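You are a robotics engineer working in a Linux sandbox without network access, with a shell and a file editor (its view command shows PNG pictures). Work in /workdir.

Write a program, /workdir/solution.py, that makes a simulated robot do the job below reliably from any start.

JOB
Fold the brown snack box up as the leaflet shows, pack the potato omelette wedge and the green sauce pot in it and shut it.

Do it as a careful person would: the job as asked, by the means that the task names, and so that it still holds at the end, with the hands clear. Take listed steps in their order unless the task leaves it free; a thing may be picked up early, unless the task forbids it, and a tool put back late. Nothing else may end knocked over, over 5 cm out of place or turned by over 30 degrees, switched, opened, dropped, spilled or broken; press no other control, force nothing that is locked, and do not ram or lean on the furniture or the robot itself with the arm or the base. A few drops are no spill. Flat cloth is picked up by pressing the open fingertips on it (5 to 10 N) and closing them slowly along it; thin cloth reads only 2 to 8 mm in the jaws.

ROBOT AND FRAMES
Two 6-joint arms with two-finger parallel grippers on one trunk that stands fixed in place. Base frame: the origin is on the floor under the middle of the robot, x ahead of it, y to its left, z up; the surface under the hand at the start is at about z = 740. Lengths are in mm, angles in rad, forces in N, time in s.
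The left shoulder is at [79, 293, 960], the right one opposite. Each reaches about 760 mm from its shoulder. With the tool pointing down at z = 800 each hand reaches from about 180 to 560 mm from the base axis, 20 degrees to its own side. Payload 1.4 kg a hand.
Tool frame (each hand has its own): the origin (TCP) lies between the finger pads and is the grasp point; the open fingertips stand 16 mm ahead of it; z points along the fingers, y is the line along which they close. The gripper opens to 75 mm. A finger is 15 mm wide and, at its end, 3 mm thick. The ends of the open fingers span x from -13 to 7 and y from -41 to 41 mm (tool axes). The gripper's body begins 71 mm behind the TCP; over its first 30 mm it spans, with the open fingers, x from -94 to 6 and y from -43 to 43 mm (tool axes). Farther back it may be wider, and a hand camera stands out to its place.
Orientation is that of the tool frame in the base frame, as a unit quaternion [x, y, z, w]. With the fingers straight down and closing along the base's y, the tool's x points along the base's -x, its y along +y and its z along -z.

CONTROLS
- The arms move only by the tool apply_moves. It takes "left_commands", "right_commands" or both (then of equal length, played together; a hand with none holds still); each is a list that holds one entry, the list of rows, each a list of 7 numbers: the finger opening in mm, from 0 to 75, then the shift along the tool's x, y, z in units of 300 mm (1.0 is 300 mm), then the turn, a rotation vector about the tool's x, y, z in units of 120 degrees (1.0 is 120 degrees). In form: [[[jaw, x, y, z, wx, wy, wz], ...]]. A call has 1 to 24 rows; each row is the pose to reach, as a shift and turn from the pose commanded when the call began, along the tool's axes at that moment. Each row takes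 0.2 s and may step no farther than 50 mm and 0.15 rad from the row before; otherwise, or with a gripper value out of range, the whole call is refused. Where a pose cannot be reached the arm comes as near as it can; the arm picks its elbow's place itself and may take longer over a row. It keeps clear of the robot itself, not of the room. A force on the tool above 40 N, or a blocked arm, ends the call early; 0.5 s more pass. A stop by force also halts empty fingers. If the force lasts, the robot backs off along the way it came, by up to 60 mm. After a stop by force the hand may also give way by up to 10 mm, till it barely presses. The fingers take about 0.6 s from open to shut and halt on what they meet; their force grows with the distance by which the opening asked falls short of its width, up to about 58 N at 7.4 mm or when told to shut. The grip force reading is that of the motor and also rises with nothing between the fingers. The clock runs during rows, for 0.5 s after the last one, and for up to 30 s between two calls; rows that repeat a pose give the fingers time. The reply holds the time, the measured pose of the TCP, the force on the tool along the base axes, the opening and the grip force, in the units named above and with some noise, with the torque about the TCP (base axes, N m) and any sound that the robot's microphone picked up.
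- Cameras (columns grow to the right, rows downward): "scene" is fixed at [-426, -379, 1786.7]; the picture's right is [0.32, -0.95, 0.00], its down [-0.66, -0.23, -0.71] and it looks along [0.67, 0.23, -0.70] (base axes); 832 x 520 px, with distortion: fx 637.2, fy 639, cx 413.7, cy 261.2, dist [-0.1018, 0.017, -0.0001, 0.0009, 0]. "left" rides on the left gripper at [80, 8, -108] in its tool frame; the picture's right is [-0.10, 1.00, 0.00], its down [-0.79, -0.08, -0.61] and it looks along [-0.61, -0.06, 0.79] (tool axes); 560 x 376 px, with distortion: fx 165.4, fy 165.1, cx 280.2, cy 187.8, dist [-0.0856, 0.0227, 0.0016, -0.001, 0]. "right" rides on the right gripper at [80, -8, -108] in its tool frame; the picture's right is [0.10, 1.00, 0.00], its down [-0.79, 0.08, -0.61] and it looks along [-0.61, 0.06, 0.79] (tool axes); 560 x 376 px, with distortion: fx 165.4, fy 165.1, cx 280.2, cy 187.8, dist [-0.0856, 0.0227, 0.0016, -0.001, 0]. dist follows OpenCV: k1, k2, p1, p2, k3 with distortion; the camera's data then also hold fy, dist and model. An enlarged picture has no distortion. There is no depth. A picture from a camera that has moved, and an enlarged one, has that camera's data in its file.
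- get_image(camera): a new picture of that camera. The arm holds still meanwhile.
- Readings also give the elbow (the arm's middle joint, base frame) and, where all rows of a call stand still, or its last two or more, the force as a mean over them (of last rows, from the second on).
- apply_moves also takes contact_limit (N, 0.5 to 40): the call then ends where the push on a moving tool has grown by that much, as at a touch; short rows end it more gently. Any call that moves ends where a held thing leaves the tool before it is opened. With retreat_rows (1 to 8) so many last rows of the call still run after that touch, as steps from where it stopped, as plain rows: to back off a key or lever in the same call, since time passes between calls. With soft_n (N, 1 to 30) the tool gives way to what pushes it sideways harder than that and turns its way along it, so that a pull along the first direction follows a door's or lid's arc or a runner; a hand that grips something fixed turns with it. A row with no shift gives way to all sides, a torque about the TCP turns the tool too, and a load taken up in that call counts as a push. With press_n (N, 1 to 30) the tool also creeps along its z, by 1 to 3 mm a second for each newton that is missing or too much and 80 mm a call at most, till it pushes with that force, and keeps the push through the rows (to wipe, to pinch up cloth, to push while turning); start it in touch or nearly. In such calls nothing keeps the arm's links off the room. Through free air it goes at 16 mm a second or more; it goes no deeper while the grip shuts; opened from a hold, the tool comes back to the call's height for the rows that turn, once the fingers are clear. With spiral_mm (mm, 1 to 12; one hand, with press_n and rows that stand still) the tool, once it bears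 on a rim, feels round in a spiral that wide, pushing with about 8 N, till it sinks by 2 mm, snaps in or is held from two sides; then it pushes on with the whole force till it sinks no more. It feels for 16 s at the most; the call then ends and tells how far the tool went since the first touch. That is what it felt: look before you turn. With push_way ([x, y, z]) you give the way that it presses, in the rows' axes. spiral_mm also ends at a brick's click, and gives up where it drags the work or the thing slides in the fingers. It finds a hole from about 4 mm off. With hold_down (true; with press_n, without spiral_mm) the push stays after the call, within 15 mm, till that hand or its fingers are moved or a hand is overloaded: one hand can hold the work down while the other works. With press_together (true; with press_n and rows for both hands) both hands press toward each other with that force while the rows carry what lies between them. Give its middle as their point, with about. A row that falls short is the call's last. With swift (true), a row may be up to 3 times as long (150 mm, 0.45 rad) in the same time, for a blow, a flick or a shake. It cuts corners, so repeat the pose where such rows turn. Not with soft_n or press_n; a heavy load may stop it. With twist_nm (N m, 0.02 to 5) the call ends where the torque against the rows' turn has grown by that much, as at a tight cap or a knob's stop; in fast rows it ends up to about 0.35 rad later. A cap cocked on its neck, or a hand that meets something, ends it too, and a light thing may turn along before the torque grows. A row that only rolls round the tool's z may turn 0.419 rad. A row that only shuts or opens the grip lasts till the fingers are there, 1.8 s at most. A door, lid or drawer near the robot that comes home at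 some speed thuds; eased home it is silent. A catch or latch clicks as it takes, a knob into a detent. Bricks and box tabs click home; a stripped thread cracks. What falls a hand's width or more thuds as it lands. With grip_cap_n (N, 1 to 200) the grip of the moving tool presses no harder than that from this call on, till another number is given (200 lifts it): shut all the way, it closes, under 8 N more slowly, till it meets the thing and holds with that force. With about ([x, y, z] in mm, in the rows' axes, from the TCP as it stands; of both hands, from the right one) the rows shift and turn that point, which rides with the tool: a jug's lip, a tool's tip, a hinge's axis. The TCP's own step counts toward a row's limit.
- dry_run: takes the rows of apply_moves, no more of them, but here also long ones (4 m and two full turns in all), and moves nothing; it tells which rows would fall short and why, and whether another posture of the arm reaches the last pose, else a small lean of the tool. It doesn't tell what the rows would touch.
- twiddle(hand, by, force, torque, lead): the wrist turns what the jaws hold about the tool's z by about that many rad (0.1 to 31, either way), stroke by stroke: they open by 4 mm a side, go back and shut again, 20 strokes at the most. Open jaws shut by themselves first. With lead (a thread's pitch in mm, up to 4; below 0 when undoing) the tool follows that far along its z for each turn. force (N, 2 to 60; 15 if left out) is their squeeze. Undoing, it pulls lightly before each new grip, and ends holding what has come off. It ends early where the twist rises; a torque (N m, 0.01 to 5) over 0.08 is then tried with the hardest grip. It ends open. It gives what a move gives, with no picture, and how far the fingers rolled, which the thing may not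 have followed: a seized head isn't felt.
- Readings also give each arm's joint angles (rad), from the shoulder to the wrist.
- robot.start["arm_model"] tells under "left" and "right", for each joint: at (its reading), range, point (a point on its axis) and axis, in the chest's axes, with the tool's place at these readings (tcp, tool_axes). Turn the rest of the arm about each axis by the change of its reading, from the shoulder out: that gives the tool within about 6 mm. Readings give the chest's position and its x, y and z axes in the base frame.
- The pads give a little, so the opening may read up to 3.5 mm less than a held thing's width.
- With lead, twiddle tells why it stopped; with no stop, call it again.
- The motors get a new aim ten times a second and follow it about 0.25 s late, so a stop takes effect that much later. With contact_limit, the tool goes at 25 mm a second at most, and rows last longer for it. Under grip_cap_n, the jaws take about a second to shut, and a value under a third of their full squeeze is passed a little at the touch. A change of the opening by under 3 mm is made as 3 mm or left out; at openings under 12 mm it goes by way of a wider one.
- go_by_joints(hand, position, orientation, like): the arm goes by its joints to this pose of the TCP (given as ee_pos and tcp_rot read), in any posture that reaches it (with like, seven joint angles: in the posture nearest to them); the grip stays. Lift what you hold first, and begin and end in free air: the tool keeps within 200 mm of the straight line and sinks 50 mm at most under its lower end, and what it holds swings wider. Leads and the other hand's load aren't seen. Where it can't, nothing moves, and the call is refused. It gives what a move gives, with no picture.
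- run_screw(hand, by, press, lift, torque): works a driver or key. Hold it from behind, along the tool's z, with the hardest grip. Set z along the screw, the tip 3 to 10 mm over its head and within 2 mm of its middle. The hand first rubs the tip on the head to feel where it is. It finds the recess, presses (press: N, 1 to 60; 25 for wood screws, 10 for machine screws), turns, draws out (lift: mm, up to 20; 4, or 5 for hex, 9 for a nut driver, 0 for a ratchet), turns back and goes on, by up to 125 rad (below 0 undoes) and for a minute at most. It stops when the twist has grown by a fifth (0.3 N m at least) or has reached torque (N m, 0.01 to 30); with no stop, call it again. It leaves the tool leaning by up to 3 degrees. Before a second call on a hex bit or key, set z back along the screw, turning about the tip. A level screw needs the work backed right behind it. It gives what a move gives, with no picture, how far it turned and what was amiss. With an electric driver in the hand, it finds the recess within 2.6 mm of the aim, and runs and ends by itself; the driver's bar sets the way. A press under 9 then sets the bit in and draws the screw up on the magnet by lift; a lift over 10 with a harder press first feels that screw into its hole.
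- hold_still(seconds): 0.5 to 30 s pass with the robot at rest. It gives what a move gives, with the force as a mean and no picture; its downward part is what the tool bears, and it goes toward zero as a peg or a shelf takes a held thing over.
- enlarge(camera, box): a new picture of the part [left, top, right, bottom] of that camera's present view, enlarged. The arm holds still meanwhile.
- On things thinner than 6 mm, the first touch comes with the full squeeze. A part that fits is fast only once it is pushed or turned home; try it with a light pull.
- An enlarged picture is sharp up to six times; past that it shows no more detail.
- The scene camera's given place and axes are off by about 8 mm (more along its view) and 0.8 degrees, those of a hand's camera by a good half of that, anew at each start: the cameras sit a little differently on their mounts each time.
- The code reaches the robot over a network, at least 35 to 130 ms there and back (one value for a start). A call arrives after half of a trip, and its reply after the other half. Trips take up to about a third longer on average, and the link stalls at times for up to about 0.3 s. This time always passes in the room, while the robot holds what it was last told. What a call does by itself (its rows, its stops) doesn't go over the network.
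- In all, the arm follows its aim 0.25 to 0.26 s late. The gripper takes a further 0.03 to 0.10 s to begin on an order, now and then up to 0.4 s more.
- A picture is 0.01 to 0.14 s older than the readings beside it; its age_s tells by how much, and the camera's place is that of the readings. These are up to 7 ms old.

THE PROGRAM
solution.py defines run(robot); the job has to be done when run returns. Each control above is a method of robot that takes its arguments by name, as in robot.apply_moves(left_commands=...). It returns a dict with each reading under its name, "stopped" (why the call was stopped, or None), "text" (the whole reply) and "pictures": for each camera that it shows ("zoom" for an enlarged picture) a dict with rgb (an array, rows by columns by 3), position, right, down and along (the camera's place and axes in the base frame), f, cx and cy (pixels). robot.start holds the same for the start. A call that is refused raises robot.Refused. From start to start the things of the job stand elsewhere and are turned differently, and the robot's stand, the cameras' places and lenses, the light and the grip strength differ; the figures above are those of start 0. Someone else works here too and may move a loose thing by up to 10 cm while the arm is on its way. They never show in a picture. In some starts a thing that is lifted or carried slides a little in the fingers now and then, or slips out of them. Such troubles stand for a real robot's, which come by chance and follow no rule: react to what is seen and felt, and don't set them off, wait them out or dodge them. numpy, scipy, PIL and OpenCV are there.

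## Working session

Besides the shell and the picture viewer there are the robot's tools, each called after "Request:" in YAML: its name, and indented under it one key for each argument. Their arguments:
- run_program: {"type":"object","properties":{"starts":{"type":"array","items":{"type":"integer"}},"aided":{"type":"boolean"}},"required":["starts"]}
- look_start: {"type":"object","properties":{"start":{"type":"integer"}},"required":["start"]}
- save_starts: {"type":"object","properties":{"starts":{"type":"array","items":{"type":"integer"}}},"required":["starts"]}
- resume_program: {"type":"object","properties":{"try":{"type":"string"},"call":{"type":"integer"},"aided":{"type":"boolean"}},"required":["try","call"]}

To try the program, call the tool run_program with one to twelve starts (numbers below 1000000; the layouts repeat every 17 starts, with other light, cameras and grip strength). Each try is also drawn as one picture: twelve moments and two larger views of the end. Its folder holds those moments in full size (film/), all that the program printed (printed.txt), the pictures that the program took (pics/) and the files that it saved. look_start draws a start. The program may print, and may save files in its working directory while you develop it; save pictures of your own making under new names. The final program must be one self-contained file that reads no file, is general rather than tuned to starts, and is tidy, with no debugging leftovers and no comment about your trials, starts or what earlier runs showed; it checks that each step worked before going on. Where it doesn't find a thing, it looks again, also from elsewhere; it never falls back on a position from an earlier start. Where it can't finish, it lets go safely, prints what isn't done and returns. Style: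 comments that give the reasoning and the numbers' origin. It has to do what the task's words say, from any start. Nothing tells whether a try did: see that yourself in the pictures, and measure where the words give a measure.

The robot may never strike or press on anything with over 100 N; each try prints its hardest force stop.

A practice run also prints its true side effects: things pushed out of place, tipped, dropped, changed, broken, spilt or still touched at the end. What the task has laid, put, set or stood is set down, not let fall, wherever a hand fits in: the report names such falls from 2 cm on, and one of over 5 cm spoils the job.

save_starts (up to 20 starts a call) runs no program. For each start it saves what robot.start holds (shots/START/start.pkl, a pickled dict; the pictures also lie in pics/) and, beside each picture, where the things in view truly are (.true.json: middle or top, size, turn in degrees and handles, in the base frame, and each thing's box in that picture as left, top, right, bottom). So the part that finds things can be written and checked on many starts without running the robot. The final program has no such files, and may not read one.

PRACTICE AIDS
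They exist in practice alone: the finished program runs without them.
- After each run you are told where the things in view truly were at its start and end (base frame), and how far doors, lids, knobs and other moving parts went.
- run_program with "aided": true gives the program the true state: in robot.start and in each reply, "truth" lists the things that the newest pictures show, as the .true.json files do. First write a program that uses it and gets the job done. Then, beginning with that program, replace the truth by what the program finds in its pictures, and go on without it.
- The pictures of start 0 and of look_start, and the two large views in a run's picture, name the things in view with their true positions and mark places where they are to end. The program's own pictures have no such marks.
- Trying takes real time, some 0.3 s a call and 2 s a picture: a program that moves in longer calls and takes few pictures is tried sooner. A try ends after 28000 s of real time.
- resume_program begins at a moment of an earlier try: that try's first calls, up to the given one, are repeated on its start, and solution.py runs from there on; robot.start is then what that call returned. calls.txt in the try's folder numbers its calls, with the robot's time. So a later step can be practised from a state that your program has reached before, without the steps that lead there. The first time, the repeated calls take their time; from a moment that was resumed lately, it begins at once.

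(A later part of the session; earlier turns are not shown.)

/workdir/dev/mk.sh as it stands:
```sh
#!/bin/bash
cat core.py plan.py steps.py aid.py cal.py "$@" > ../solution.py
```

```bash
cd /workdir/src; cat g_job.py
```

```text
# ------------------------------------------------------------------ the job

# Card springs back by some 60 degrees, so each fold goes far past square and is held there for a while:
# the place along the crease, the angle, the seconds, and where the other hand may pin the blank.
BESIDE_WALLS = [(x, y) for x in (0, -25, 25) for y in (95, -100, -150)]
FOLDS = {
    'wall+': (-15, 159, 7, BESIDE_WALLS),
    'wall-': (15, 159, 7, BESIDE_WALLS),
    'flap': (0, 171, 10, [(x, y) for x in (0, -25, 25) for y in (-100, -140, -165)]),
}
RANGES = {'wall+': (0, 110), 'wall-': (0, 110), 'front': (0, 100), 'inner': (0, 130), 'back': (0, 94), 'lid': (-40, 96),
          'ear+': (-40, 104), 'ear-': (-40, 104), 'flap': (0, 108)}
LID_RANGES = {'back': (40, 94), 'lid': (-44, 70), 'flap': (66, 108)}
ALWAYS = slice(None)


class Job(Hands):
    """The leaflet's steps."""

    def __init__(self, robot):
        super().__init__(robot)
        self.tries = collections.Counter()
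        self.missed, self.extra_tilt = [], collections.Counter()  # the pinches that have slipped, and what they taught
        self.walls = ['wall+', 'wall-']
        self.prepared = self.set_back = False

    def prepare(self):
        # Straight up first, the arm that stands farther inward last, so that neither sweeps over the table.
        for arm in sorted(self.arms, key=lambda arm: -arm.side * arm.aim[1, 3]):
            self.travel(arm, self.raised(arm, arm.q[0]), 75)
            self.go_home(arm)
        self.survey()
        self.find_blank(self.overview)
        agree, sought = np.sum([self.fit(view, (22, 14, 8, 4, 3)) for view in self.overview], 0)
        if agree < .6 * sought:
            self.box = None
            raise Setback('the flat box is not to be seen')
        self.find_surroundings()
        for arm in self.arms:
            self.calibrate(arm)
        self.find_surroundings()
        self.choose_first_wall()
        self.prepared = True

    def choose_first_wall(self):
        """Begin with the side wall that needs the least shifting of the blank; once up, it is the handle."""
        self.walls.sort(key=lambda wall: -self.placement(self.lifting(wall), content=True)[1])

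    def find_surroundings(self):
        self.find_leaflet(self.overview)
        self.find_table_edge(self.overview)
        for name in GRIP:
            self.find_thing(name, self.overview, (520, 100), 340)

    def folding(self, name, angles):
        """The demand of fold."""
        along, peak, _, spots = FOLDS[name]
        states = [angles] + [{**angles, name: k} for k in (90, peak)]
        return [(folds(name, angles, along, peak), (holds(spots, states), ALWAYS))]

    def lifting(self, name):
        """The demands of lift and of the fold that follows."""
        later = [self.folding(name, {**self.angles, name: 12})] if name in FOLDS else []
        return [(pinches(name, self.angles, self.missed),)], *later

    def lift(self, name):
        """Nothing gets under a flat panel. So pinch it between its edge and the card behind its crease, and tip the hand."""
        plan = self.arrange(*self.lifting(name))
        arm, (path,), (out, hinge) = plan.arm, plan.paths, crease_frame(name)[0].T[:2, :3]
        top = math.degrees(distance(path[1], path[3])[1])
        posture = arm.name, name, plan.tag[2]
        T = about(path[1][:3, 3], hinge * rad(self.extra_tilt[posture])) @ path[1]
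        self.press(arm, [path[0], T], 75, 17)
        self.unsure = {name: (0, 28)}
        arm.jaw = 44
        self.move(arm, [(T, 44, -17 * UP)], hold=4, grip_cap_n=7)
        width = arm.opening
        T = shift(T, out * (out @ (self.tips_in_box(arm) - T[:3, 3])))
        for tips, squeeze in ((range(1, 5), 7), ([4, 4, 4, 5, 6, 8, 10, *np.arange(top, 11, -3)[::-1], *[top] * 10], 12)):
            self.move(arm, [(about(T[:3, 3] - out * width / 2, -hinge * rad(k)) @ T, 44, -20 * UP) for k in tips], grip_cap_n=squeeze)
        held, T = arm.opening > 48, arm.aim
        arm.jaw = min(arm.opening + 7, 75)
        self.go(arm, [(T, arm.jaw, -8 * UP), (T, arm.jaw, -3 * UP), T, shift(T, 6 * UP), shift(T, 50 * UP)], hold=0, grip_cap_n=200)
        if not held:
            # The tilt shares the push between the fingers: too little and the outer one rides over the edge,
            # too much and the inner one slides across the crease.
            self.extra_tilt[posture] += .7 * (width > 69) - .7 * (width < 57)
            self.missed.append(plan.tag)
        self.expect(**{name: 12})
        self.inspect(self.unsure, 1)

    def sweep(self, arm, path, way, pushes):
        """Lead the shut fingertips in from outside and along a way of (pose, way out of the panel)."""
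        first, out = way[0]
        self.approach(arm, path[0], 0)
        self.move(arm, [shift(first, 12 * out + 6 * UP), shift(first, 12 * out), first], step=10, hold=0)
        # A crease resists most at the end; more push than it takes would make the fingertips run ahead.
        pushes = pushes[0] + (pushes[1] - pushes[0]) * np.linspace(0, 1, len(way)) ** 2
        self.move(arm, [(T, 0, -push * out) for (T, out), push in zip(way, pushes)])

    def fold(self, name):
        along, peak, seconds, _ = FOLDS[name]
        plan = self.arrange(self.folding(name, self.angles))
        arm, mate, (path, hold) = plan.arm, self.other(plan.arm), plan.paths
        self.go_home(arm)
        self.press(mate, hold, 50, 16)
        stages = [self.angles[name], *np.arange(peak, self.angles[name] + 3, -7)[::-1]]
        way = [fold_pose(name, {**self.angles, name: k}, along, path[0][:3, :3]) for k in stages]
        ear = name.replace('wall', 'ear')
        self.unsure = {name: RANGES[name]} | ({} if name == 'flap' else {ear: (-60, 20)})
        self.sweep(arm, path, way, (1, 4))
        self.wait(min(30, seconds * self.tries['fold', name]))
        self.move(arm, [T for (T, _), k in zip(way, stages) if k > 65][::-2], hold=0)
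        self.expect(**{**dict.fromkeys(self.unsure, -20), name: 95})
        self.withdraw(arm)
        self.let_up(mate)
        self.inspect(self.unsure)

    def fold_ear(self, name, peak=150):
        """The other hand holds the side wall just short of upright: beyond that the ear would catch on the floor."""
        wall, side = name.replace('ear', 'wall'), 1 if name == 'ear+' else -1
        upright = {**self.angles, wall: 88}
        plan = self.arrange([(ear_pushes(name, upright, peak), (wall_grips(wall, upright), ALWAYS))])
        arm, mate, (path, (over, grip)) = plan.arm, self.other(plan.arm), plan.paths
        slant = side * cosd(self.angles[wall]) * X_WAY
        self.go_home(arm)
        self.approach(mate, shift(over, 50 * slant), 40)
        self.move(mate, [shift(grip, 20 * UP + 30 * slant), shift(grip, 4 * UP)], hold=0)
        self.move(mate, [(shift(grip, 4 * UP), 10), (grip, 3), (grip, 0, -4 * UP), (grip, 0, -10 * UP)], hold=3)
        self.expect(**{wall: 88})
        stages = [self.angles[name], *np.arange(peak, self.angles[name] + 3, -10)[::-1]]
        way = [ear_pose(name, {**upright, name: k}, path[0][:3, :3])[::2] for k in stages]
        self.unsure = {wall: (70, 110), name: RANGES[name]}
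        self.sweep(arm, path, way, (1.5, 1.5))
        self.wait(min(30, 8 * self.tries['fold_ear', name]))
        self.move(arm, [T for (T, _), k in zip(way, stages) if k > 60][::-2], hold=0)
        self.expect(**{name: 90})
        self.withdraw(arm)
        self.go_home(arm)
        self.expect(**{wall: 90})
        self.let_go(mate)
        self.inspect(self.unsure)

    def fold_front(self):
        """Front wall up and inner wall over in one stroke; then a press on the ridge sets the tabs in their slots."""
        pins = holds([(x, y) for x in (0, -25, 25) for y in (-25, -45)], [self.angles] * 2)
        plan = self.arrange([(front_strokes(self.angles, -35 * side), (pins, slice(1, None)),
                              (ridge_presses(self.angles, 64 * side), slice(-1, None))) for side in (1, -1)])
        arm, mate, (path, hold, ridge) = plan.arm, self.other(plan.arm), plan.paths
        self.go_home(arm)
        self.press(mate, hold, 50, 18)
        entry, way = front_path(self.angles, *plan.tag)
        self.approach(arm, entry[0], way[0][1])
        self.unsure = {'front': (0, 100), 'inner': (0, 130)}
        self.move(arm, [*entry[1:], way[0][0]], step=10, hold=0)
        for part in (way[:10], way[10:20], way[20:]):
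            self.move(arm, [(T, jaw, -out) for T, jaw, out, _ in part], step=12, twist=.07, hold=0)
        self.heard = ''
        self.move(arm, [(path[-1], 12)])
        self.move(arm, [(path[-1], 0)], hold=6, grip_cap_n=25)
        if not 2.5 < arm.opening < 12:
            raise Setback('the front wall is not between the fingers')
        self.expect(front=90, top=54, inner=126, **{'ear+': 90, 'ear-': 90})
        self.let_up(mate)
        for offset in (0, 1.5, -1.5, 3):
            if self.heard.count('click') < 2:
                self.press_ridge(mate, arm, shift(ridge, offset * Y_WAY))
        self.go_home(mate)
        # Unless the tabs hold it, the front wall springs back to about 52 degrees.
        clicked = 'click' in self.heard
        self.expect(**{'top': 88, 'inner': 92} if clicked else {'front': 52, 'top': 34, 'inner': 76})
        self.let_go(arm, 40 if clicked else 75)
        self.inspect({'front': (20, 100)} if clicked else self.unsure)
        self.latched = bool(self.angles['front'] > 80 and clicked)
        if self.latched:
            self.expect(**dict.fromkeys(('wall+', 'wall-', 'front'), 90))

    def press_ridge(self, arm, holder, path):
        """The tabs snap in at about 24 N, provided that the other hand's grip lets the inner wall slide."""
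        self.approach(arm, path[0], 0)
        T, across = path[1], path[1, 1, 3]
        self.move(arm, [shift(T, 8 * UP), shift(T, 3 * UP), T])
        self.go(holder, [(holder.aim, 0)], hold=4, grip_cap_n=4)
        # Should the fingertips slip off and strike the box's floor, the grip still holds and the press can be repeated.
        with contextlib.suppress(Setback):
            for force in range(4, 37, 4):
                self.move(arm, [(T, 0, -force * UP)], hold=3)
                # The ridge gives way inward; the readings follow that, and the arm's bending, by 1 mm for every 8 N.
                _, y, z = self.tips_in_box(arm)
                lag = across - 1 - force / 8 - y
                if self.heard.count('click') >= 2 or z < 46 or lag > 4:
                    break
                T = shift(T, np.clip(.6 * lag, -2, 2) * Y_WAY)
            self.move(arm, [(T, 0, -force / 2 * UP), T], hold=0)
        self.go(holder, [(holder.aim, 0)], hold=4, grip_cap_n=25)
        self.go(arm, [shift(arm.aim, 45 * UP)])

    def raise_lid(self):
        """The creases of back wall and lid stay where they are put, so this goes on from wherever they are."""
        steps, states = [], [self.angles]
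        for below, back, lid, strokes, step in ((8, 14, 6, flap_lifts, self.lift_lid), (56, 58, 10, lid_raises, self.push_lid),
                                                (999, *OPEN.values(), lid_grips, self.stand_back_wall)):
            if slope(self.angles) < below:
                steps.append((step, strokes, strokes(states[-1])))
                states.append({**self.angles, 'back': back, 'lid': lid})
        plan = self.arrange([(wall_handles('front', *states), *((strokes, slice(2, 3)) for *_, strokes in steps))],
                            *self.shutting(states[-1]))
        holder, arm = plan.arm, self.other(plan.arm)
        self.go_home(arm)
        self.grip_wall(holder, plan.paths[0])
        self.go(holder, [(holder.aim, 0, -6 * UP)])
        for step, strokes, _ in steps:
            step(arm, self.choose(arm, strokes(self.angles)))
        self.let_go(holder)
        self.inspect(self.unsure)

    def lift_lid(self, arm, path):
        self.approach(arm, path[0], 36)
        self.unsure = {**LID_RANGES, 'back': (0, 30), 'lid': (-10, 30)}
        self.move(arm, [path[1], (path[1], 0)], hold=6, grip_cap_n=15)
        self.move(arm, path[2:], step=15, hold=5)
        self.move(arm, [path[3], (path[3], 30), path[3], path[3] @ pose(-50 * UP)], hold=2, grip_cap_n=200)
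        self.expect(back=14, lid=6)
        self.inspect(self.unsure, 2, arm)
        if slope(self.angles) < 8:
            raise Setback('the lid has not come off the table')

    def push_lid(self, arm, path):
        self.approach(arm, shift(path[0], 60 * UP), 0)
        self.unsure = {**LID_RANGES, 'back': (0, 80), 'lid': (-10, 80)}
        self.move(arm, [path[0], shift(path[1], -25 * Y_WAY), *path[1:]], step=10, hold=3)
        self.move(arm, [shift(path[-1], [0, -50, 10])], step=15)
        self.expect(back=58, lid=10)
        self.inspect(self.unsure, 2, arm)
        if slope(self.angles) < 56:
            raise Setback('the lid has not come up')

    def stand_back_wall(self, arm, path):
        """The two creases take 3 to 7 N at the back wall's top; what is left of the push sets it on its stop."""
        holder = self.other(arm)
        self.approach(arm, path[0], 30)
        self.unsure = LID_RANGES
        self.move(arm, [path[1], (path[1], 0)], step=10, hold=5, grip_cap_n=30)
        way = [(T, 0, push * (Y_WAY - .45 * UP)) for T, push in zip([*path[1:-1], *[path[-2]] * 4], (2, 3, 3, 4, 4, 5, 6, 7.5, 9))]
        back = [(holder.aim, 0, -self.box[:3, 1] * push[1] - 6 * UP) for *_, push in way]
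        self.go_together({arm: self.in_base(way), holder: back}, step=4, twist=.04, hold=6)
        self.go_together({arm: [arm.aim] * 3, holder: [(holder.aim, 0, -6 * UP)] * 3}, hold=0)
        self.expect(**OPEN)
        self.move(arm, [(path[-2], 30), *path[-2:]], step=12, grip_cap_n=200)

    def flap_edge(self):
        return apply(panel_frames(self.angles)['flap'], [0, -294.6, 0])

    def pack(self, name):
        """The pot goes into one half and the wedge into the other, clear of the strip that the flap will take."""
        if name not in self.things:
            self.seek(name)
        if self.in_box(name):
            return self.packed.add(name)
        places = np.array([pose([x, y, CARD], turn(z=yaw)) for x in (-41, -34, -27, 27, 34, 41) for y in (-15, -3, 9)
                           for yaw in range(0, 360, 30 if name == 'pot' else 15) if name == 'wedge' or abs(x) > 30])
        outline = apply(places, FOOTPRINT[name])
        room = np.minimum(72 - abs(outline[..., 0]), np.minimum(38 - outline[..., 1], outline[..., 1] + 52)).min(1)
        for other in self.packed:
            room = np.minimum(room, footprint_distance(other, inv(self.box) @ self.things[other], outline).min(1) - 8)
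        if not self.carry(name, places[room > 0], -.5 * np.minimum(room[room > 0], 8)):
            return self.park(name, [self.box])
        views = self.look_inside()
        self.find_thing(name, views, self.box[:3, 3], 100, CARD)
        if name in self.things and self.in_box(name):
            self.packed.add(name)

    def in_box(self, name):
        return np.less(abs(apply(inv(self.box), self.things[name][:3, 3])[:2]), (70, 50)).all()

    def look_inside(self):
        T = pose([0, 50, 230] - ANY @ CAMERA[:3, 3], ANY)[ANY @ [-sind(18), 0, cosd(18)] @ unit([0, -50, -230]) > cosd(16)]
        T = np.concatenate([shift(T, [x, 0, z]) for x in (0, -25, 25) for z in (0, 40)])
        plan = self.best_plan(self.box, [(Strokes([T], 0, [self.angles]),)], effort=1)
        self.go_home(self.other(plan.arm))
        self.travel(plan.arm, self.box @ plan.paths[0][0], 0)
        views = [self.snap(plan.arm)]
        self.follow(views)
        return views

    def shutting(self, angles):
        """The demands of lower_lid and tuck_flap."""
        lowered = {**angles, 'back': 91, 'lid': 33}
        return ([(front_stops(angles, lowered), (corner_leads(angles), slice(1, 2)))],
                [(corner_pinches({**lowered, 'lid': 28}),)])

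    def lower_lid(self):
        """The creases take 0.1 N m. Until the lid slopes enough to be pushed downward, that would slide the box."""
        plan = self.arrange(*self.shutting(self.angles))
        stopper, arm, (stop, path) = plan.arm, self.other(plan.arm), plan.paths
        self.go_home(arm)
        self.approach(stopper, stop[0], 0)
        self.move(stopper, [shift(stop[1], 15 * Y_WAY), stop[1]], step=10)
        self.approach(arm, path[0], 29)
        self.unsure = LID_RANGES
        # Bearing toward the back wall's middle turns neither crease and keeps the box from tipping forward.
        way = [(T, 29, 2.5 * unit([0, -62, 31] - T[:3, 3] * [0, 1, 1]) + .7 * Y_WAY) for T in path[1:-1]]
        self.move(arm, [path[1], way[0]], step=8, hold=2)
        self.move(arm, way, step=8, twist=.05, hold=3)
        self.expect(back=91, lid=30)
        self.move(arm, path[-2:], step=15)
        self.move(stopper, [shift(stop[1], [0, 40, 20])], step=15)
        self.inspect(self.unsure)

    def tuck_flap(self):
        """Left to itself the flap would land on the front wall, so one hand keeps it bent in on the way down."""
        plan = self.arrange([(corner_pinches(self.angles),)])
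        arm, (T, jaws, states) = plan.arm, corner_path(self.angles, *plan.tag)
        self.approach(arm, T[0], jaws[0])
        self.unsure, self.pressed_home = {'back': (83, 91), 'lid': (10, 95)}, False
        self.move(arm, [T[1], (T[2], jaws[2])], step=8, hold=5, grip_cap_n=200)
        # A push straight down turns the lid without sliding the box.
        self.move(arm, [(step, jaws[2], -1.5 * UP) for step in T[2:-2]], step=5, twist=.05, hold=4)
        self.move(arm, [(T[-2], jaws[-2])], step=5, hold=3)
        self.expect(lid=states[-1]['lid'] - 4)
        self.move(arm, T[-1:])
        self.inspect(self.unsure)

    def press_lid(self):
        """The lid sinks between the side walls. With the flap outside it would stay 10 degrees or more short of level."""
        plan = self.arrange([(lid_presses(self.angles),)])
        arm, (path,) = plan.arm, plan.paths
        self.approach(arm, path[0], 0)
        self.unsure = {'back': (83, 91), 'lid': (50, 96)}
        self.move(arm, [shift(path[1], 10 * UP)], hold=0)
        self.move(arm, [path[1], *((T, 0, -1.5 * UP) for T in path[2:])], step=5, hold=3)
        # The flap only just fits, so the fingertips draw the lid along until the back wall is square; that takes 1.7 N.
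        way = 62 * rad(90 - self.angles['back']) * (abs(90 - self.angles['back']) > 1.5)
        T = shift(path[-1], (self.tips_in_box(arm) - path[-1, :3, 3]) * [1, 1, 0] + way * Y_WAY)
        for force in (3, 5, 6):
            if self.tips_in_box(arm)[2] > T[2, 3] + 1.5 or way and force < 6:
                self.move(arm, [(T, 0, 1.7 * np.sign(way) * Y_WAY - force * UP)], hold=3)
        self.pressed_home = self.tips_in_box(arm)[2] < T[2, 3] + 6
        self.expect(back=91, lid=89)
        arm.aim = arm.tips()
        self.let_up(arm)
        self.inspect(self.unsure)

    def lift_or_fold(self, name):
        """At 7 degrees a panel's edge is 7 mm up, enough for a fingertip; if one has missed it, ask for more."""
        return self.lift if self.angles[name] < (10 if self.tries['fold', name] else 7) else self.fold, name

    def next_step(self):
        """What the leaflet and the job call for, given what was last seen: a method and its arguments."""
        angles = self.angles
        if not self.prepared:
            return self.prepare,
        if not self.latched:
            for wall in self.walls:
                if angles[wall] < 90 - 2 * self.tries['fold', wall] and angles[wall.replace('wall', 'ear')] < 45:
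                    return self.lift_or_fold(wall)
                # The inner wall's edge is eased off the table early: later the ears leave the hand no room to tip.
                if angles['front'] + angles['top'] + angles['inner'] < (7 if angles['ear+'] < 45 else 4):
                    return self.lift, 'inner'
            for ear in ('ear+', 'ear-'):
                if angles[ear] < 72:
                    return self.fold_ear, ear
            return self.fold_front,
        if len(self.packed) < len(GRIP):
            if angles['flap'] < 85 and slope(angles) < 8:
                return self.lift_or_fold('flap')
            if angles['back'] < 88 - 2 * self.tries['raise_lid',] or self.flap_edge()[1] > 4 * self.tries['raise_lid',] - 56:
                return self.raise_lid,
        for name in GRIP:
            if name not in self.packed:
                return self.pack, name
        # The lid counts as shut only if the fingertips have felt it level and the pictures show it so.
        level = 178.5 - min(self.tries['press_lid',], 4) if self.pressed_home else np.inf
        for step, reached in ((self.lower_lid, 108), (self.tuck_flap, 157), (self.press_lid, level)):
            if slope(angles) < reached:
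                return step,

    def hands_off(self):
        """Get both hands clear without dropping anything."""
        if self.load:
            arm, name, taken = self.load
            if self.holds(arm, name):
                self.travel(arm, shift(taken, 100 * UP), pace=.5)
                self.go(arm, [shift(taken, 15 * UP), taken], step=8, hold=2)
                self.release_load(arm)
            self.load = None
        for arm in self.arms:
            if self.box is not None and arm.aim[2, 3] < TABLE + 190:
                # A front wall that has not latched spreads, and would wedge itself between half-open fingers.
                self.let_go(arm, min(75, arm.opening + (75 if 'front' in self.unsure and arm.opening > 2.5 else 16)))
        for arm in self.arms:
            self.go_home(arm)

    def recover(self):
        """After a setback, look at everything afresh."""
        self.hands_off()
        if self.prepared:
            self.survey()
            agree, sought = self.measure(self.overview, self.unsure) if self.unsure else self.follow(self.overview)
            if agree < .7 * sought:
                self.find_box_anew()
            for name in set(GRIP) - self.packed:
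                self.find_thing(name, self.overview, (520, 100), 340)
            if self.unsure:
                self.inspect(self.unsure)
            self.latched = bool(self.latched and self.angles['front'] > 78)
        self.set_back = False

    def find_box_anew(self):
        """Search the whole table for the box, and try all the creases that are free to move."""
        ranges = {name: span for name, span in RANGES.items() if not self.latched or name in LID_RANGES}
        before, fits = (self.state(), self.spread), []
        for box in self.box, match(self.overview, by_colour(like_card), box_pattern(self.angles), (400, -80), 320, 8, range(0, 360, 5))[0]:
            self.set_state(before[0])
            self.box, self.spread = box, before[1].copy()
            self.doubt(BOX_PART, [15, 15, 5])
            self.follow(self.overview)
            fits.append((*self.measure(self.overview, ranges), self.state(), self.spread))
        agree, sought, x, spread = max(fits, key=lambda fit: fit[0])
        x, self.spread = (x, spread) if agree > .5 * sought else before
        self.set_state(x)
        if agree <= .5 * sought:
            self.tries['recover',] += 6
            raise Setback('the box is not to be made out')

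    def work(self):
        for step, *arguments in iter(lambda: (self.recover,) if self.set_back else self.next_step(), None):
            key = step.__name__, *arguments
            self.tries[key] += 1
            if self.tries[key] > (20 if self.set_back else 12 if step == self.lift else 7):
                return
            self.variety = 0 if step == self.lift else max(self.tries[key] - 2, 0)  # lift keeps its own account
            try:
                step(*arguments)
            except Setback as why:
                print(f"{' '.join(key)}: {why}")
                self.set_back = True

    def not_done(self):
        shut = self.latched and self.next_step() is None
        missing = [] if self.latched and self.angles['back'] > 80 else ['the box is not folded up']
        missing += [f'the {name} is not packed' for name in GRIP if name not in self.packed]
        return missing + ([] if shut else ['the lid is not shut'])


def run(robot):
    job = Job(robot)
    job.work()
    for _ in range(3):
        with contextlib.suppress(Setback):
            job.hands_off()
            break
    print('Not done: ' + ', '.join(job.not_done()) if job.not_done() else 'Done.')
```

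```bash
cd /workdir/src; cat x_aid.py x_wedge.py; cat mk.sh ../lg
```

```text
# ---- dev hook
import pickle,sys,time,traceback,base64,os
np.set_printoptions(precision=1,suppress=True,linewidth=200)
SHORT={'right ear':'ear-','left ear':'ear+','right side wall':'wall-','left side wall':'wall+','front wall':'front','wall top':'top','inner wall':'inner','back wall':'back','lid':'lid','lid flap':'flap'}
LOG=open('log.txt','w'); REC=[]; CFG=globals().get('CFG',{})
def log(*a): print(*a,file=LOG,flush=True)
def fa(A): return ' '.join(f'{n}={A[n]:.0f}' for n in CREASES if n in A and abs(A[n])>.6)
class Spy:
    def __init__(s,r): s.r=r; s.start=r.start; s.Refused=r.Refused; s.n=0; s.T={}; s.A={}; s.t=0; s.see(r.start)
    def see(s,o):
        s.t=o.get('time',s.t); T={t['name'].replace('brown snack box ','').replace('brown snack ',''):t for t in o.get('truth',[])}; s.T.update(T)
        s.A.update({SHORT[n]:t['now'] for n,t in T.items() if n in SHORT and 'now' in t}); s.last=o
    def __getattr__(s,k):
        def f(**kw):
            s.n+=1; o=getattr(s.r,k)(**kw); s.see(o); h=[l for l in o['text'].split('\n') if 'heard' in l]
            if o.get('stopped') or h: log('   !',s.n,o.get('stopped'),*h)
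            if 'out of reach' in o['text']: log('   !',s.n,*[l for l in o['text'].split('\n') if 'out of reach' in l])
            return o
        return f
    told={}
    def news(s):
        d={n:a for n,a in s.A.items() if abs(a-s.told.get(n,0))>.9}; s.told={**s.told,**d}; return ' '.join(f'{n}={a:.0f}' for n,a in d.items())
    def tbox(s):
        b=s.T.get('box'); return f"[{b['centre'][0]:.0f} {b['centre'][1]:.0f} {(b['yaw']+360)%360-180:.0f} t{b.get('tilt',0):.0f}]" if b else ''
def pack_view(v):
    d=dict(v.__dict__); d['arm']=v.arm.name; d.pop('colours'); return d
def pack_arm(a): return dict(a.__dict__,view=None)
_Job=Job
class Job(_Job):
    def snap(s,arm):
        v=super().snap(arm); v.png=cv2.imencode('.png',s.robot.last['pictures'][arm.name]['rgb'])[1]; v.n=s.robot.n; return v
    def go_together(s,paths,**k):
        super().go_together(paths,**k); f=sys._getframe(1)
        while f.f_code.co_name in('go','move'): f=f.f_back
        if f.f_code.co_name!='travel' and s.box is not None:
            for a in paths: log(f'    {s.robot.n} {f.f_code.co_name}',a.name[0],s.tips_in_box(a).round(),'err',((a.tips()-a.aim)[:3,3]@s.box[:3,:3]).round(),f'jaw {a.opening:.1f}/{a.squeeze:.1f} |' if a.squeeze>.3 else f'jaw {a.opening:.0f} |',s.robot.news(),s.robot.tbox())
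    ranges=None
    def measure(s,views,ranges):
        s.ranges=ranges; s.before=s.state(),s.spread.copy(); r=super().measure(views,ranges); s.ranges=None; return r
    def follow(s,views,*a):
        x,P=s.before if s.ranges is not None else(s.state(),s.spread.copy()); r=super().follow(views,*a); A=s.robot.A
        REC.append(dict(n=s.robot.n,step=s.title,ranges=s.ranges,args=a,x=x,P=P,views=[pack_view(v) for v in views],A=dict(A),T=pickle.loads(pickle.dumps(s.robot.T)),after=s.state(),card=[a.card for a in s.arms],things=dict(s.things),r=r))
        bad={n:f'{s.angles[n]:.0f}/{A[n]:.0f}' for n in A if abs(s.angles[n]-A[n])>4}
        log(f'  {s.robot.n} see',list(s.ranges or[]),len(views),'%d/%d'%tuple(r),flat(s.box),s.robot.tbox(),bad or'',''if A else fa(s.angles))
        if CFG.get('angles'): s.angles={**s.angles,**A}
        return r
    def find_thing(s,name,views,*a):
        r=super().find_thing(name,views,*a); t=[t for n,t in s.robot.T.items() if name in n.split()]
        REC.append(dict(n=s.robot.n,thing=name,args=a,x=s.state(),views=[pack_view(v) for v in views] if len(views)<3 else[],T=t,card=[a.card for a in s.arms],r=r))
        log(f'  {s.robot.n} {name} {r:.2f}',flat(s.things[name]) if name in s.things else None,*[(np.round(q['centre']),round(q['yaw'])) for q in t]); return r
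    title='prepare'
    def next_step(s):
        r=super().next_step(); s.title=r and ' '.join([r[0].__name__,*r[1:]]); log(f'== {s.robot.n} t{s.robot.t:.0f}',s.title,'|',fa(s.angles),'| true',fa(s.robot.A)); s.steps.append(s.title)
        d={k:v for k,v in s.__dict__.items() if k not in('robot','overview','arms')}; d['arms']=[pack_arm(a) for a in s.arms]; d['overview']=[pack_view(v) for v in s.overview]
        pickle.dump(d,open(f'state{s.robot.n}.pkl','wb'))
        if s.title and s.title.startswith(CFG.get('stop','#')): return None
        return r
    def arrange(s,*d):
        t=time.process_time(); p=super().arrange(*d); log(f'  plan {p.arm.name} room {p.room:.0f} cpu {time.process_time()-t:.0f}',*[f'z{P[1,:3,2]}x{P[1,:3,0]}' for P in p.paths]); return p
    def recover(s): log('  RECOVER'); s.steps.append('!'); super().recover()
def unpack_view(d,arms):
    v=View.__new__(View); v.__dict__.update(d); v.arm=arms[d['arm']=='right']; v.colours=colours_of(cv2.imdecode(d['png'],1)); return v
def finish(job):
    job.work()
    for _ in range(3):
        with contextlib.suppress(Setback):
            job.hands_off()
            break
    print('Not done: ' + ', '.join(job.not_done()) if job.not_done() else 'Done.')
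def run(robot):
    r=Spy(robot)
    if 'state' in CFG:
        if not isinstance(CFG['state'],str): CFG['state']=min(['/workdir/runs/%s/state%d.pkl'%x for x in CFG['state']],key=lambda p:sum(norm(a['q']-np.array(robot.start[a['name']+'_joint angles'])[JOINTS]) for a in pickle.load(open(p,'rb'))['arms']))
        d=pickle.load(open(CFG['state'],'rb')); job=Job.__new__(Job); arms=[Arm.__new__(Arm) for _ in HANDS]
        for a,x in zip(arms,d['arms']): a.__dict__.update({'squeeze':0,**x})
        job.__dict__.update({**dict(pressed_home=False,variety=0,missed=[],walls=['wall+','wall-'],prepared=True,set_back=False,unsure={},tries=collections.Counter()),**d},robot=r,arms=arms,overview=[unpack_view(v,arms) for v in d['overview']]); [setattr(v.arm,'view',v) for v in job.overview]; r.n=int(CFG['state'].split('state')[-1][:-4]); r.A=dict(job.angles) if r.T else{}
    else: job=Job(r)
    job.steps=[]
    try: finish(job)
    except Exception: log(traceback.format_exc()); print(traceback.format_exc()[-500:])
    finally:
        pickle.dump(([pack_arm(a) for a in job.arms],REC),open('rec.pkl','wb'))
        print(f't{r.t:.0f} n{r.n}',','.join(str(t).replace('fold_ear','').replace('fold','F').replace('lift','L').replace(' ','') for t in job.steps))
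class Halt(Exception): pass
_tu=Job.take_up
def take_up(s,arm,name,grip,height):
    for k in range(CFG['cycles']):
        n=s.robot.n; _tu(s,arm,name,grip,30); T=s.load[2]; L=[s.robot.n-n,arm.opening,arm.squeeze]
        s.go(arm,[shift(T,[20,0,30]),shift(T,[0,20,30]),shift(T,24*UP)],step=25,hold=2); s.snap(arm); t=s.robot.T['potato omelette wedge']; print(*L,arm.squeeze,t['centre'][2],t['tilt'])
        s.go(arm,[T],step=5,hold=2); s.release_load(arm); s.things[name]=T@inv(grip)
    raise Halt
Job.take_up=take_up
def finish(s):
    with contextlib.suppress(Halt): s.pack('wedge')
#!/bin/bash
# ./mk.sh            -> final program;  ./mk.sh "{'angles':1}" [extra.py] -> with dev hook
cd /workdir/src; cat a_geo.py b_arm.py c_room.py d_eyes.py e_strokes.py f_hands.py g_job.py > ../solution.py
if [ -n "$1" ]; then echo "CFG=$1" >> ../solution.py; cat x_aid.py $2 >> ../solution.py; fi
python -c "compile(open('../solution.py').read(),'s','exec')"
#!/bin/bash
# lg run from to : compact log lines with call numbers in range
awk -v a=$2 -v b=$3 '{for(i=1;i<=2;i++) if($i ~ /^[0-9]+$/){n=$i;break}} n>=a && n<=b' /workdir/runs/$1/log.txt | sed 's/  */ /g; s/\. / /g; s/\.]/]/g; s/\[ /[/g; s/ t0]/]/; s/ | true.*//' | cut -c1-${4:-170}
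```

```bash
cd /workdir; for r in 87 98; do echo "#### $r"; grep -n "take_up\|^==.*pack\|RECOVER\|wedge\|!" runs/073_start$r/log.txt | sed 's/  */ /g; s/| true.*//' | cut -c1-130 | awk '/take_up/ && /\/[0-9]/ || !/take_up/' | grep -v "heard" | head -110; done
```

```text
#### 87
3: 20 wedge 0.63 [560. 144. 123.] (array([572., 141., 752.]), 125)
23: 60 wedge 0.63 [564. 140. 123.] (array([572., 141., 752.]), 125)
30: 68 take_up l [ 1. 224. 1.] err [-4. -0. -3.] jaw 51.9/5.2 | [471 -155 8 t0]
31: 69 take_up l [ 1. 224. 16.] err [-4. 0. -4.] jaw 51.9/4.9 | [471 -155 8 t0]
32: 70 take_up l [ 3. 225. 51.] err [-1. 1. -3.] jaw 51.9/4.9 | [471 -155 8 t0]
75: 129 wedge 0.81 [567. 144.5 123. ] (array([572., 141., 752.]), 125)
77: 131 wedge 0.80 [565.5 146. 123. ] (array([572., 141., 752.]), 125)
80: 134 take_up l [ 48. 316. 2.] err [-3. 2. -4.] jaw 45.7/1.6 | [534 -152 5 t0]
82: 136 take_up l [ 49. 316. 2.] err [-2. 2. -4.] jaw 46.8/0.4 | [534 -152 5 t0]
84: 138 take_up l [ 48. 316. 2.] err [-2. 2. -4.] jaw 44.4/5.7 | [534 -152 5 t0]
85: 139 take_up l [ 48. 316. 16.] err [-2. 2. -5.] jaw 44.4/5.0 | [534 -152 5 t0]
86: 140 take_up l [ 48. 316. 49.] err [-3. 2. -6.] jaw 44.4/5.9 | [534 -152 5 t0]
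312:== 445 t1147 pack pot | wall+=92 wall-=91 ear+=90 ear-=88 front=92 top=88 inner=92 back=90 lid=-28 flap=96 
314: RECOVER
320: 466 wedge 0.65 [592. 284. 180.] (array([602., 291., 752.]), -180)
321:== 466 t1191 pack pot | wall+=93 wall-=91 ear+=89 ear-=88 front=92 top=88 inner=92 back=91 lid=-29 flap=97 
327: 473 take_up l [-165. 325. 5.] err [-3. -2. -2.] jaw 52.2/6.6 | [494 -121 -32 t0]
328: 474 take_up l [-164. 325. 20.] err [-2. -2. -3.] jaw 52.2/6.5 | [494 -121 -32 t0]
329: 475 take_up l [-164. 325. 104.] err [-2. -1. -4.] jaw 52.2/6.2 | [494 -121 -32 t0]
337:== 485 t1232 pack pot | wall+=92 wall-=88 ear+=89 ear-=88 front=92 top=88 inner=92 back=91 lid=-28 flap=97 
340: RECOVER
346: 507 wedge 0.64 [592. 284. 180.] (array([602., 291., 752.]), -180)
347:== 507 t1267 pack pot | wall+=92 wall-=89 ear+=89 ear-=88 front=92 top=88 inner=92 back=91 lid=-28 flap=97 
348:== 507 t1267 pack wedge | wall+=92 wall-=89 ear+=89 ear-=88 front=92 top=88 inner=92 back=91 lid=-28 flap=97 
349: 509 wedge 0.87 [596.5 285.5 180. ] (array([602., 291., 752.]), -180)
351: 511 wedge 0.88 [595. 285.5 180. ] (array([602., 291., 752.]), -180)
354: 514 take_up l [-150. 397. 4.] err [-3. -1. -3.] jaw 45.7/1.9 | [493 -121 -32 t0]
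356: 516 take_up l [-150. 397. 4.] err [-3. -1. -3.] jaw 44.5/4.5 | [493 -121 -32 t0]
357: 517 take_up l [-149. 395. 16.] err [-2. -3. -6.] jaw 44.5/4.3 | [493 -121 -32 t0]
358: 518 take_up l [-151. 397. 100.] err [-5. -1. -6.] jaw 44.5/4.5 | [493 -121 -32 t0]
364:== 524 t1297 pack wedge | wall+=92 wall-=89 ear+=88 ear-=88 front=92 top=88 inner=92 back=91 lid=-28 flap=97 
365: 526 wedge 0.83 [444.6 172.9 132. ] (array([450., 168., 752.]), 133)
367: 528 wedge 0.81 [444.6 171.4 132. ] (array([450., 168., 752.]), 133)
370: 531 take_up l [-222. 231. 2.] err [-4. -1. -2.] jaw 45.9/1.8 | [493 -121 -32 t0]
372: 533 take_up l [-222. 231. 2.] err [-4. -1. -2.] jaw 46.1/1.3 | [493 -121 -32 t0]
374: 535 take_up l [-222. 231. 2.] err [-4. -1. -2.] jaw 44.4/5.1 | [493 -121 -32 t0]
375: 536 take_up l [-221. 231. 16.] err [-2. -1. -4.] jaw 44.4/5.2 | [493 -121 -32 t0]
376: 537 take_up l [-221. 233. 102.] err [-2. 0. -2.] jaw 44.4/5.3 | [493 -121 -32 t0]
382:== 544 t1334 pack wedge | wall+=92 wall-=89 ear+=88 ear-=88 front=92 top=88 inner=92 back=91 lid=-28 flap=97 
383: 547 wedge 0.78 [ 446.5 179.5 -135. ] (array([451., 188., 752.]), -134)
385: 549 wedge 0.75 [ 448. 181. -135.] (array([451., 188., 752.]), -134)
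388: 552 take_up l [-211. 214. 5.] err [-3. -1. -3.] jaw 46.8/1.1 | [493 -121 -32 t0]
390: ! 554 stopped in row 5 (left hand): the held thing left the tool; the commanded pose is now the measured one
391: 555 take_up l [-211. 214. 5.] err [-4. -0. -3.] jaw 46.1/2.4 | [493 -121 -32 t0]
393: ! 557 stopped in row 4 (left hand): the held thing left the tool; the commanded pose is now the measured one
404: 568 take_up l [-209. 216. 4.] err [-1. 1. -4.] jaw 41.7/4.6 | [493 -121 -32 t0]
405: 569 take_up l [-208. 217. 21.] err [-1. 2. -3.] jaw 41.7/4.4 | [493 -121 -32 t0]
406: 570 take_up l [-210. 216. 105.] err [-2. 2. -3.] jaw 41.7/5.0 | [493 -121 -32 t0]
413: 583 wedge 0.77 [ 519.7 -130.4 -57. ] (array([ 517., -119., 754.]), -57)
#### 98
3: 20 wedge 0.55 [524. 88. 15.] (array([528., 88., 752.]), 19)
23: 61 wedge 0.54 [524. 84. 15.] (array([528., 88., 752.]), 19)
55: 104 wedge 0.78 [528.5 88.5 18. ] (array([528., 88., 752.]), 19)
57: 106 wedge 0.51 [537.5 96. -90. ] (array([528., 88., 752.]), 19)
60: 109 take_up l [ 22. 281. 4.] err [-2. -1. -3.] jaw 46.1/1.5 | [338 -85 -45 t0]
70: 119 take_up l [ 21. 280. 3.] err [-3. -1. -4.] jaw 44.3/0.4 | [338 -85 -45 t0]
76: 125 take_up l [ 20. 281. 3.] err [-4. -1. -3.] jaw 42.1/3.2 | [338 -85 -45 t0]
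77: 126 take_up l [ 23. 281. 18.] err [-2. -1. -4.] jaw 42.1/3.2 | [338 -85 -45 t0]
78: 127 take_up l [ 21. 282. 99.] err [-4. 0. -7.] jaw 42.1/3.1 | [338 -85 -45 t0]
255:== 358 t854 pack pot | wall+=93 wall-=90 ear+=89 ear-=90 front=94 top=88 inner=92 back=90 lid=-28 flap=96 
261: 366 take_up l [261. 214. 8.] err [ 2. -1. -0.] jaw 51.1/8.4 | [403 -26 -19 t0]
262: 367 take_up l [253. 214. 10.] err [ -6. -1. -14.] jaw 51.1/9.1 | [403 -26 -19 t0]
263: 368 take_up l [256. 216. 98.] err [ -4. 1. -10.] jaw 51.1/8.1 | [403 -26 -19 t0]
271:== 378 t902 pack wedge | wall+=92 wall-=90 ear+=89 ear-=90 front=94 top=88 inner=92 back=90 lid=-27 flap=96 
272: 380 wedge 0.87 [557. 206.6 -45. ] (array([558., 216., 752.]), -44)
274: 382 wedge 0.80 [557. 206.6 -45. ] (array([558., 216., 752.]), -44)
285: 393 take_up l [ 88. 260. 4.] err [-3. -1. -2.] jaw 43.9/2.0 | [403 -26 -19 t0]
287: 395 take_up l [ 88. 260. 4.] err [-3. -1. -2.] jaw 43.4/3.2 | [403 -26 -19 t0]
288: 396 take_up l [ 87. 261. 17.] err [-3. -0. -5.] jaw 43.4/3.4 | [403 -26 -19 t0]
289: 397 take_up l [ 87. 263. 100.] err [-3. 2. -7.] jaw 43.4/3.7 | [403 -26 -19 t0]
296: 406 wedge 0.78 [426.4 -25.1 -51. ] (array([428., -16., 754.]), -50)
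```

```bash
cd /workdir; ./lg 073_start87 549 570 200; echo; ./lg 073_start98 104 127 200; echo; ./lg 073_start98 382 397
```

```text
 549 wedge 0.75 [448 181 -135] (array([451., 188., 752]), -134)
 550 take_up l [-210 214 8] err [-3 -0 -0] jaw 74 | [493 -121 -32]
 551 take_up l [-211 214 5] err [-4 -1 -3] jaw 54 | [493 -121 -32]
 552 take_up l [-211 214 5] err [-3 -1 -3] jaw 46.8/1.1 | [493 -121 -32]
 553 take_up l [-211 213 5] err [-4 -1 -3] jaw 53 | [493 -121 -32]
 ! 554 stopped in row 5 (left hand): the held thing left the tool; the commanded pose is now the measured one
 555 take_up l [-211 214 5] err [-4 -0 -3] jaw 46.1/2.4 | [493 -121 -32]
 556 take_up l [-212 214 4] err [-5 -1 -3] jaw 53 | [493 -121 -32]
 ! 557 stopped in row 4 (left hand): the held thing left the tool; the commanded pose is now the measured one
 558 take_up l [-211 214 4] err [-4 -0 -4] jaw 45 | [493 -121 -32]
 559 take_up l [-211 214 4] err [-4 -0 -4] jaw 53 | [493 -121 -32]
 560 take_up l [-211 214 4] err [-4 -0 -3] jaw 44 | [493 -121 -32]
 561 take_up l [-208 215 4] err [-1 1 -3] jaw 53 | [493 -121 -32]
 562 take_up l [-210 215 4] err [-2 1 -3] jaw 44 | [493 -121 -32]
 563 take_up l [-210 215 4] err [-2 1 -3] jaw 53 | [493 -121 -32]
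 564 take_up l [-210 215 4] err [-2 1 -3] jaw 44 | [493 -121 -32]
 565 take_up l [-210 215 4] err [-2 1 -3] jaw 53 | [493 -121 -32]
 566 take_up l [-210 215 4] err [-2 1 -3] jaw 44 | [493 -121 -32]
 567 take_up l [-209 216 4] err [-1 1 -4] jaw 54 | [493 -121 -32]
 568 take_up l [-209 216 4] err [-1 1 -4] jaw 41.7/4.6 | [493 -121 -32]
 569 take_up l [-208 217 21] err [-1 2 -3] jaw 41.7/4.4 | [493 -121 -32]
 570 take_up l [-210 216 105] err [-2 2 -3] jaw 41.7/5.0 | [493 -121 -32]

 104 wedge 0.78 [528.5 88.5 18 ] (array([528., 88., 752]), 19)
 105 take_up l [23 282 42] err [-2 0 1] jaw 74 | [338 -85 -45]
 106 wedge 0.51 [537.5 96 -90 ] (array([528., 88., 752]), 19)
 107 take_up l [23 282 7] err [-2 -0 1] jaw 74 | [338 -85 -45]
 108 take_up l [21 282 4] err [-3 -0 -2] jaw 61 | [338 -85 -45]
 109 take_up l [22 281 4] err [-2 -1 -3] jaw 46.1/1.5 | [338 -85 -45]
 110 take_up l [22 280 4] err [-2 -1 -3] jaw 53 | [338 -85 -45]
 111 take_up l [22 280 3] err [-3 -2 -4] jaw 46 | [338 -85 -45]
 112 take_up l [22 280 3] err [-3 -2 -4] jaw 53 | [338 -85 -45]
 113 take_up l [21 280 3] err [-3 -2 -4] jaw 46 | [338 -85 -45]
 114 take_up l [21 280 3] err [-3 -2 -4] jaw 53 | [338 -85 -45]
 115 take_up l [21 280 3] err [-3 -2 -4] jaw 44 | [338 -85 -45]
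 116 take_up l [20 281 3] err [-5 -1 -4] jaw 53 | [338 -85 -45]
 117 take_up l [20 280 3] err [-4 -1 -4] jaw 44 | [338 -85 -45]
 118 take_up l [20 280 3] err [-4 -1 -4] jaw 53 | [338 -85 -45]
 119 take_up l [21 280 3] err [-3 -1 -4] jaw 44.3/0.4 | [338 -85 -45]
 120 take_up l [21 280 3] err [-3 -1 -4] jaw 53 | [338 -85 -45]
 121 take_up l [20 280 3] err [-4 -2 -4] jaw 44 | [338 -85 -45]
 122 take_up l [20 280 3] err [-4 -1 -3] jaw 53 | [338 -85 -45]
 123 take_up l [20 281 3] err [-4 -1 -4] jaw 44 | [338 -85 -45]
 124 take_up l [20 280 3] err [-4 -1 -3] jaw 54 | [338 -85 -45]
 125 take_up l [20 281 3] err [-4 -1 -3] jaw 42.1/3.2 | [338 -85 -45]
 126 take_up l [23 281 18] err [-2 -1 -4] jaw 42.1/3.2 | [338 -85 -45]
 127 take_up l [21 282 99] err [-4 0 -7] jaw 42.1/3.1 | [338 -85 -45]

 382 wedge 0.80 [557 206.6 -45 ] (array([558., 216., 752]), -44)
 383 take_up l [89 261 7] err [-2 -0 0] jaw 74 | [403 -26 -19]
 384 take_up l [88 261 5] err [-3 -0 -1] jaw 52 | [403 -26 -19]
 385 take_up l [88 261 5] err [-3 -0 -1] jaw 46 | [403 -26 -19]
 386 take_up l [88 261 5] err [-3 -0 -1] jaw 54 | [403 -26 -19]
 387 take_up l [87 261 5] err [-3 -1 -2] jaw 47 | [403 -26 -19]
 388 take_up l [87 261 5] err [-3 -1 -2] jaw 54 | [403 -26 -19]
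 389 take_up l [88 260 5] err [-2 -1 -2] jaw 47 | [403 -26 -19]
 390 take_up l [88 260 5] err [-2 -1 -2] jaw 54 | [403 -26 -19]
 391 take_up l [88 260 4] err [-3 -1 -2] jaw 47 | [403 -26 -19]
 392 take_up l [88 260 4] err [-3 -1 -2] jaw 54 | [403 -26 -19]
 393 take_up l [88 260 4] err [-3 -1 -2] jaw 43.9/2.0 | [403 -26 -19]
 394 take_up l [88 260 4] err [-3 -1 -2] jaw 53 | [403 -26 -19]
 395 take_up l [88 260 4] err [-3 -1 -2] jaw 43.4/3.2 | [403 -26 -19]
 396 take_up l [87 261 17] err [-3 -0 -5] jaw 43.4/3.4 | [403 -26 -19]
 397 take_up l [87 263 100] err [-3 2 -7] jaw 43.4/3.7 | [403 -26 -19]
```

```bash
cd /workdir; sed -n 445,470p runs/073_start87/calls.txt | cut -c1-200; ./lg 073_start87 445 510 200 | head -70
```

```text
445 1146.8 s get_image
446 1165.7 s apply_moves
447 1168.3 s apply_moves
448 1168.3 s get_image
449 1169.2 s apply_moves
450 1170.5 s apply_moves
451 1171.9 s apply_moves
452 1174.0 s apply_moves
453 1175.0 s apply_moves
454 1175.0 s get_image
455 1177.2 s apply_moves
456 1177.3 s get_image
457 1179.1 s apply_moves
458 1179.2 s get_image
459 1182.2 s apply_moves
460 1183.5 s apply_moves
461 1183.5 s get_image
462 1185.7 s apply_moves
463 1185.8 s get_image
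464 1187.6 s apply_moves
465 1187.6 s get_image
466 1190.6 s apply_moves
467 1195.9 s apply_moves
468 1196.0 s get_image
469 1198.0 s apply_moves
470 1198.1 s get_image
 445 see ['back', 'lid', 'flap'] 2 315/463 [494.5 -123.8 -32.5] [494 -121 -32] {'top': '88/92', 'inner': '92/87'} 
 445 see ['back', 'lid', 'flap'] 2 296/462 [494.5 -123.8 -32.5] [494 -121 -32] {'top': '88/92', 'inner': '92/87'} 
 445 see ['back', 'lid', 'flap'] 2 315/462 [494.7 -123.9 -32.5] [494 -121 -32] {'top': '88/92', 'inner': '92/87'} 
 445 see ['back', 'lid', 'flap'] 2 314/461 [494.7 -123.8 -32.5] [494 -121 -32] {'top': '88/92', 'inner': '92/87'} 
== 445 t1147 pack pot | wall+=92 wall-=91 ear+=90 ear-=88 front=92 top=88 inner=92 back=90 lid=-28 flap=96
 448 pot 0.82 [527.8 234.5 0 ] (array([524., 239., 752]), -136)
 RECOVER
 449 let_go l [-207 293 105] err [-3 -2 -2] jaw 75 | [494 -121 -32]
 450 let_go l [-207 293 105] err [-3 -2 -2] jaw 75 | [494 -121 -32]
 451 withdraw l [-204 295 185] err [-0 -1 -2] jaw 75 | [494 -121 -32]
 466 see [] 6 1486/1590 [494.4 -124.8 -32.5] [494 -121 -32] {'top': '88/92', 'inner': '92/87'} 
 466 pot 0.67 [528 236 0] (array([524., 239., 752]), -136)
 466 wedge 0.65 [592 284 180] (array([602., 291., 752]), -180)
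== 466 t1191 pack pot | wall+=93 wall-=91 ear+=89 ear-=88 front=92 top=88 inner=92 back=91 lid=-29 flap=97
 468 pot 0.84 [526.5 234.5 0 ] (array([524., 239., 752]), -136)
 469 take_up l [-164 324 40] err [-2 -2 -1] jaw 75 | [494 -121 -32]
 470 pot 0.76 [526.5 234.5 0 ] (array([524., 239., 752]), -136)
 471 take_up l [-164 325 8] err [-1 -2 0] jaw 75 | [494 -121 -32]
 472 take_up l [-165 325 5] err [-3 -2 -2] jaw 60 | [494 -121 -32]
 473 take_up l [-165 325 5] err [-3 -2 -2] jaw 52.2/6.6 | [494 -121 -32]
 474 take_up l [-164 325 20] err [-2 -2 -3] jaw 52.2/6.5 | [494 -121 -32]
 475 take_up l [-164 325 104] err [-2 -1 -4] jaw 52.2/6.2 | [494 -121 -32]
 477 see [] 1 164/217 [494 -123.8 -33.1] [494 -121 -32] {'top': '88/92', 'inner': '92/87'} 
 478 set_down l [-31 -5 27] err [-4 -2 -2] jaw 52.2/6.2 | [494 -121 -32]
 479 set_down l [-31 -5 7] err [-4 -2 -1] jaw 52.2/5.9 | [494 -121 -32]
 480 release_load l [-31 -4 6] err [-4 -1 -1] jaw 62 | [494 -121 -32]
 481 release_load l [-28 -2 104] err [-1 1 -4] jaw 62 | [493 -121 -32]
 485 see [] 1 163/190 [494.3 -122 -32.3] [493 -121 -32] {'top': '88/92', 'inner': '92/87'} 
 485 pot 0.21 None (array([462., -107., 754]), 160)
== 485 t1232 pack pot | wall+=92 wall-=88 ear+=89 ear-=88 front=92 top=88 inner=92 back=91 lid=-28 flap=97
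 485 pot 0.67 [528 236 0] (array([462., -107., 754]), 160)
 489 pot 0.09 None (array([462., -107., 754]), 160)
 RECOVER
 490 let_go l [-162 323 108] err [-1 -2 2] jaw 75 | [493 -121 -32]
 491 let_go l [-162 323 108] err [-1 -2 2] jaw 75 | [493 -121 -32]
 492 withdraw l [-161 324 184] err [-0 -1 -2] jaw 75 | [493 -121 -32]
 507 see [] 6 1564/1669 [494.5 -125.6 -32.2] [493 -121 -32] {'top': '88/92', 'inner': '92/87'} 
 507 pot 0.58 [464 -112 0] (array([462., -107., 754]), 160)
 507 wedge 0.64 [592 284 180] (array([602., 291., 752]), -180)
== 507 t1267 pack pot | wall+=92 wall-=89 ear+=89 ear-=88 front=92 top=88 inner=92 back=91 lid=-28 flap=97
== 507 t1267 pack wedge | wall+=92 wall-=89 ear+=89 ear-=88 front=92 top=88 inner=92 back=91 lid=-28 flap=97
 509 wedge 0.87 [596.5 285.5 180 ] (array([602., 291., 752]), -180)
 510 take_up l [-148 398 42] err [-2 -1 1] jaw 75 | [493 -121 -32]
```

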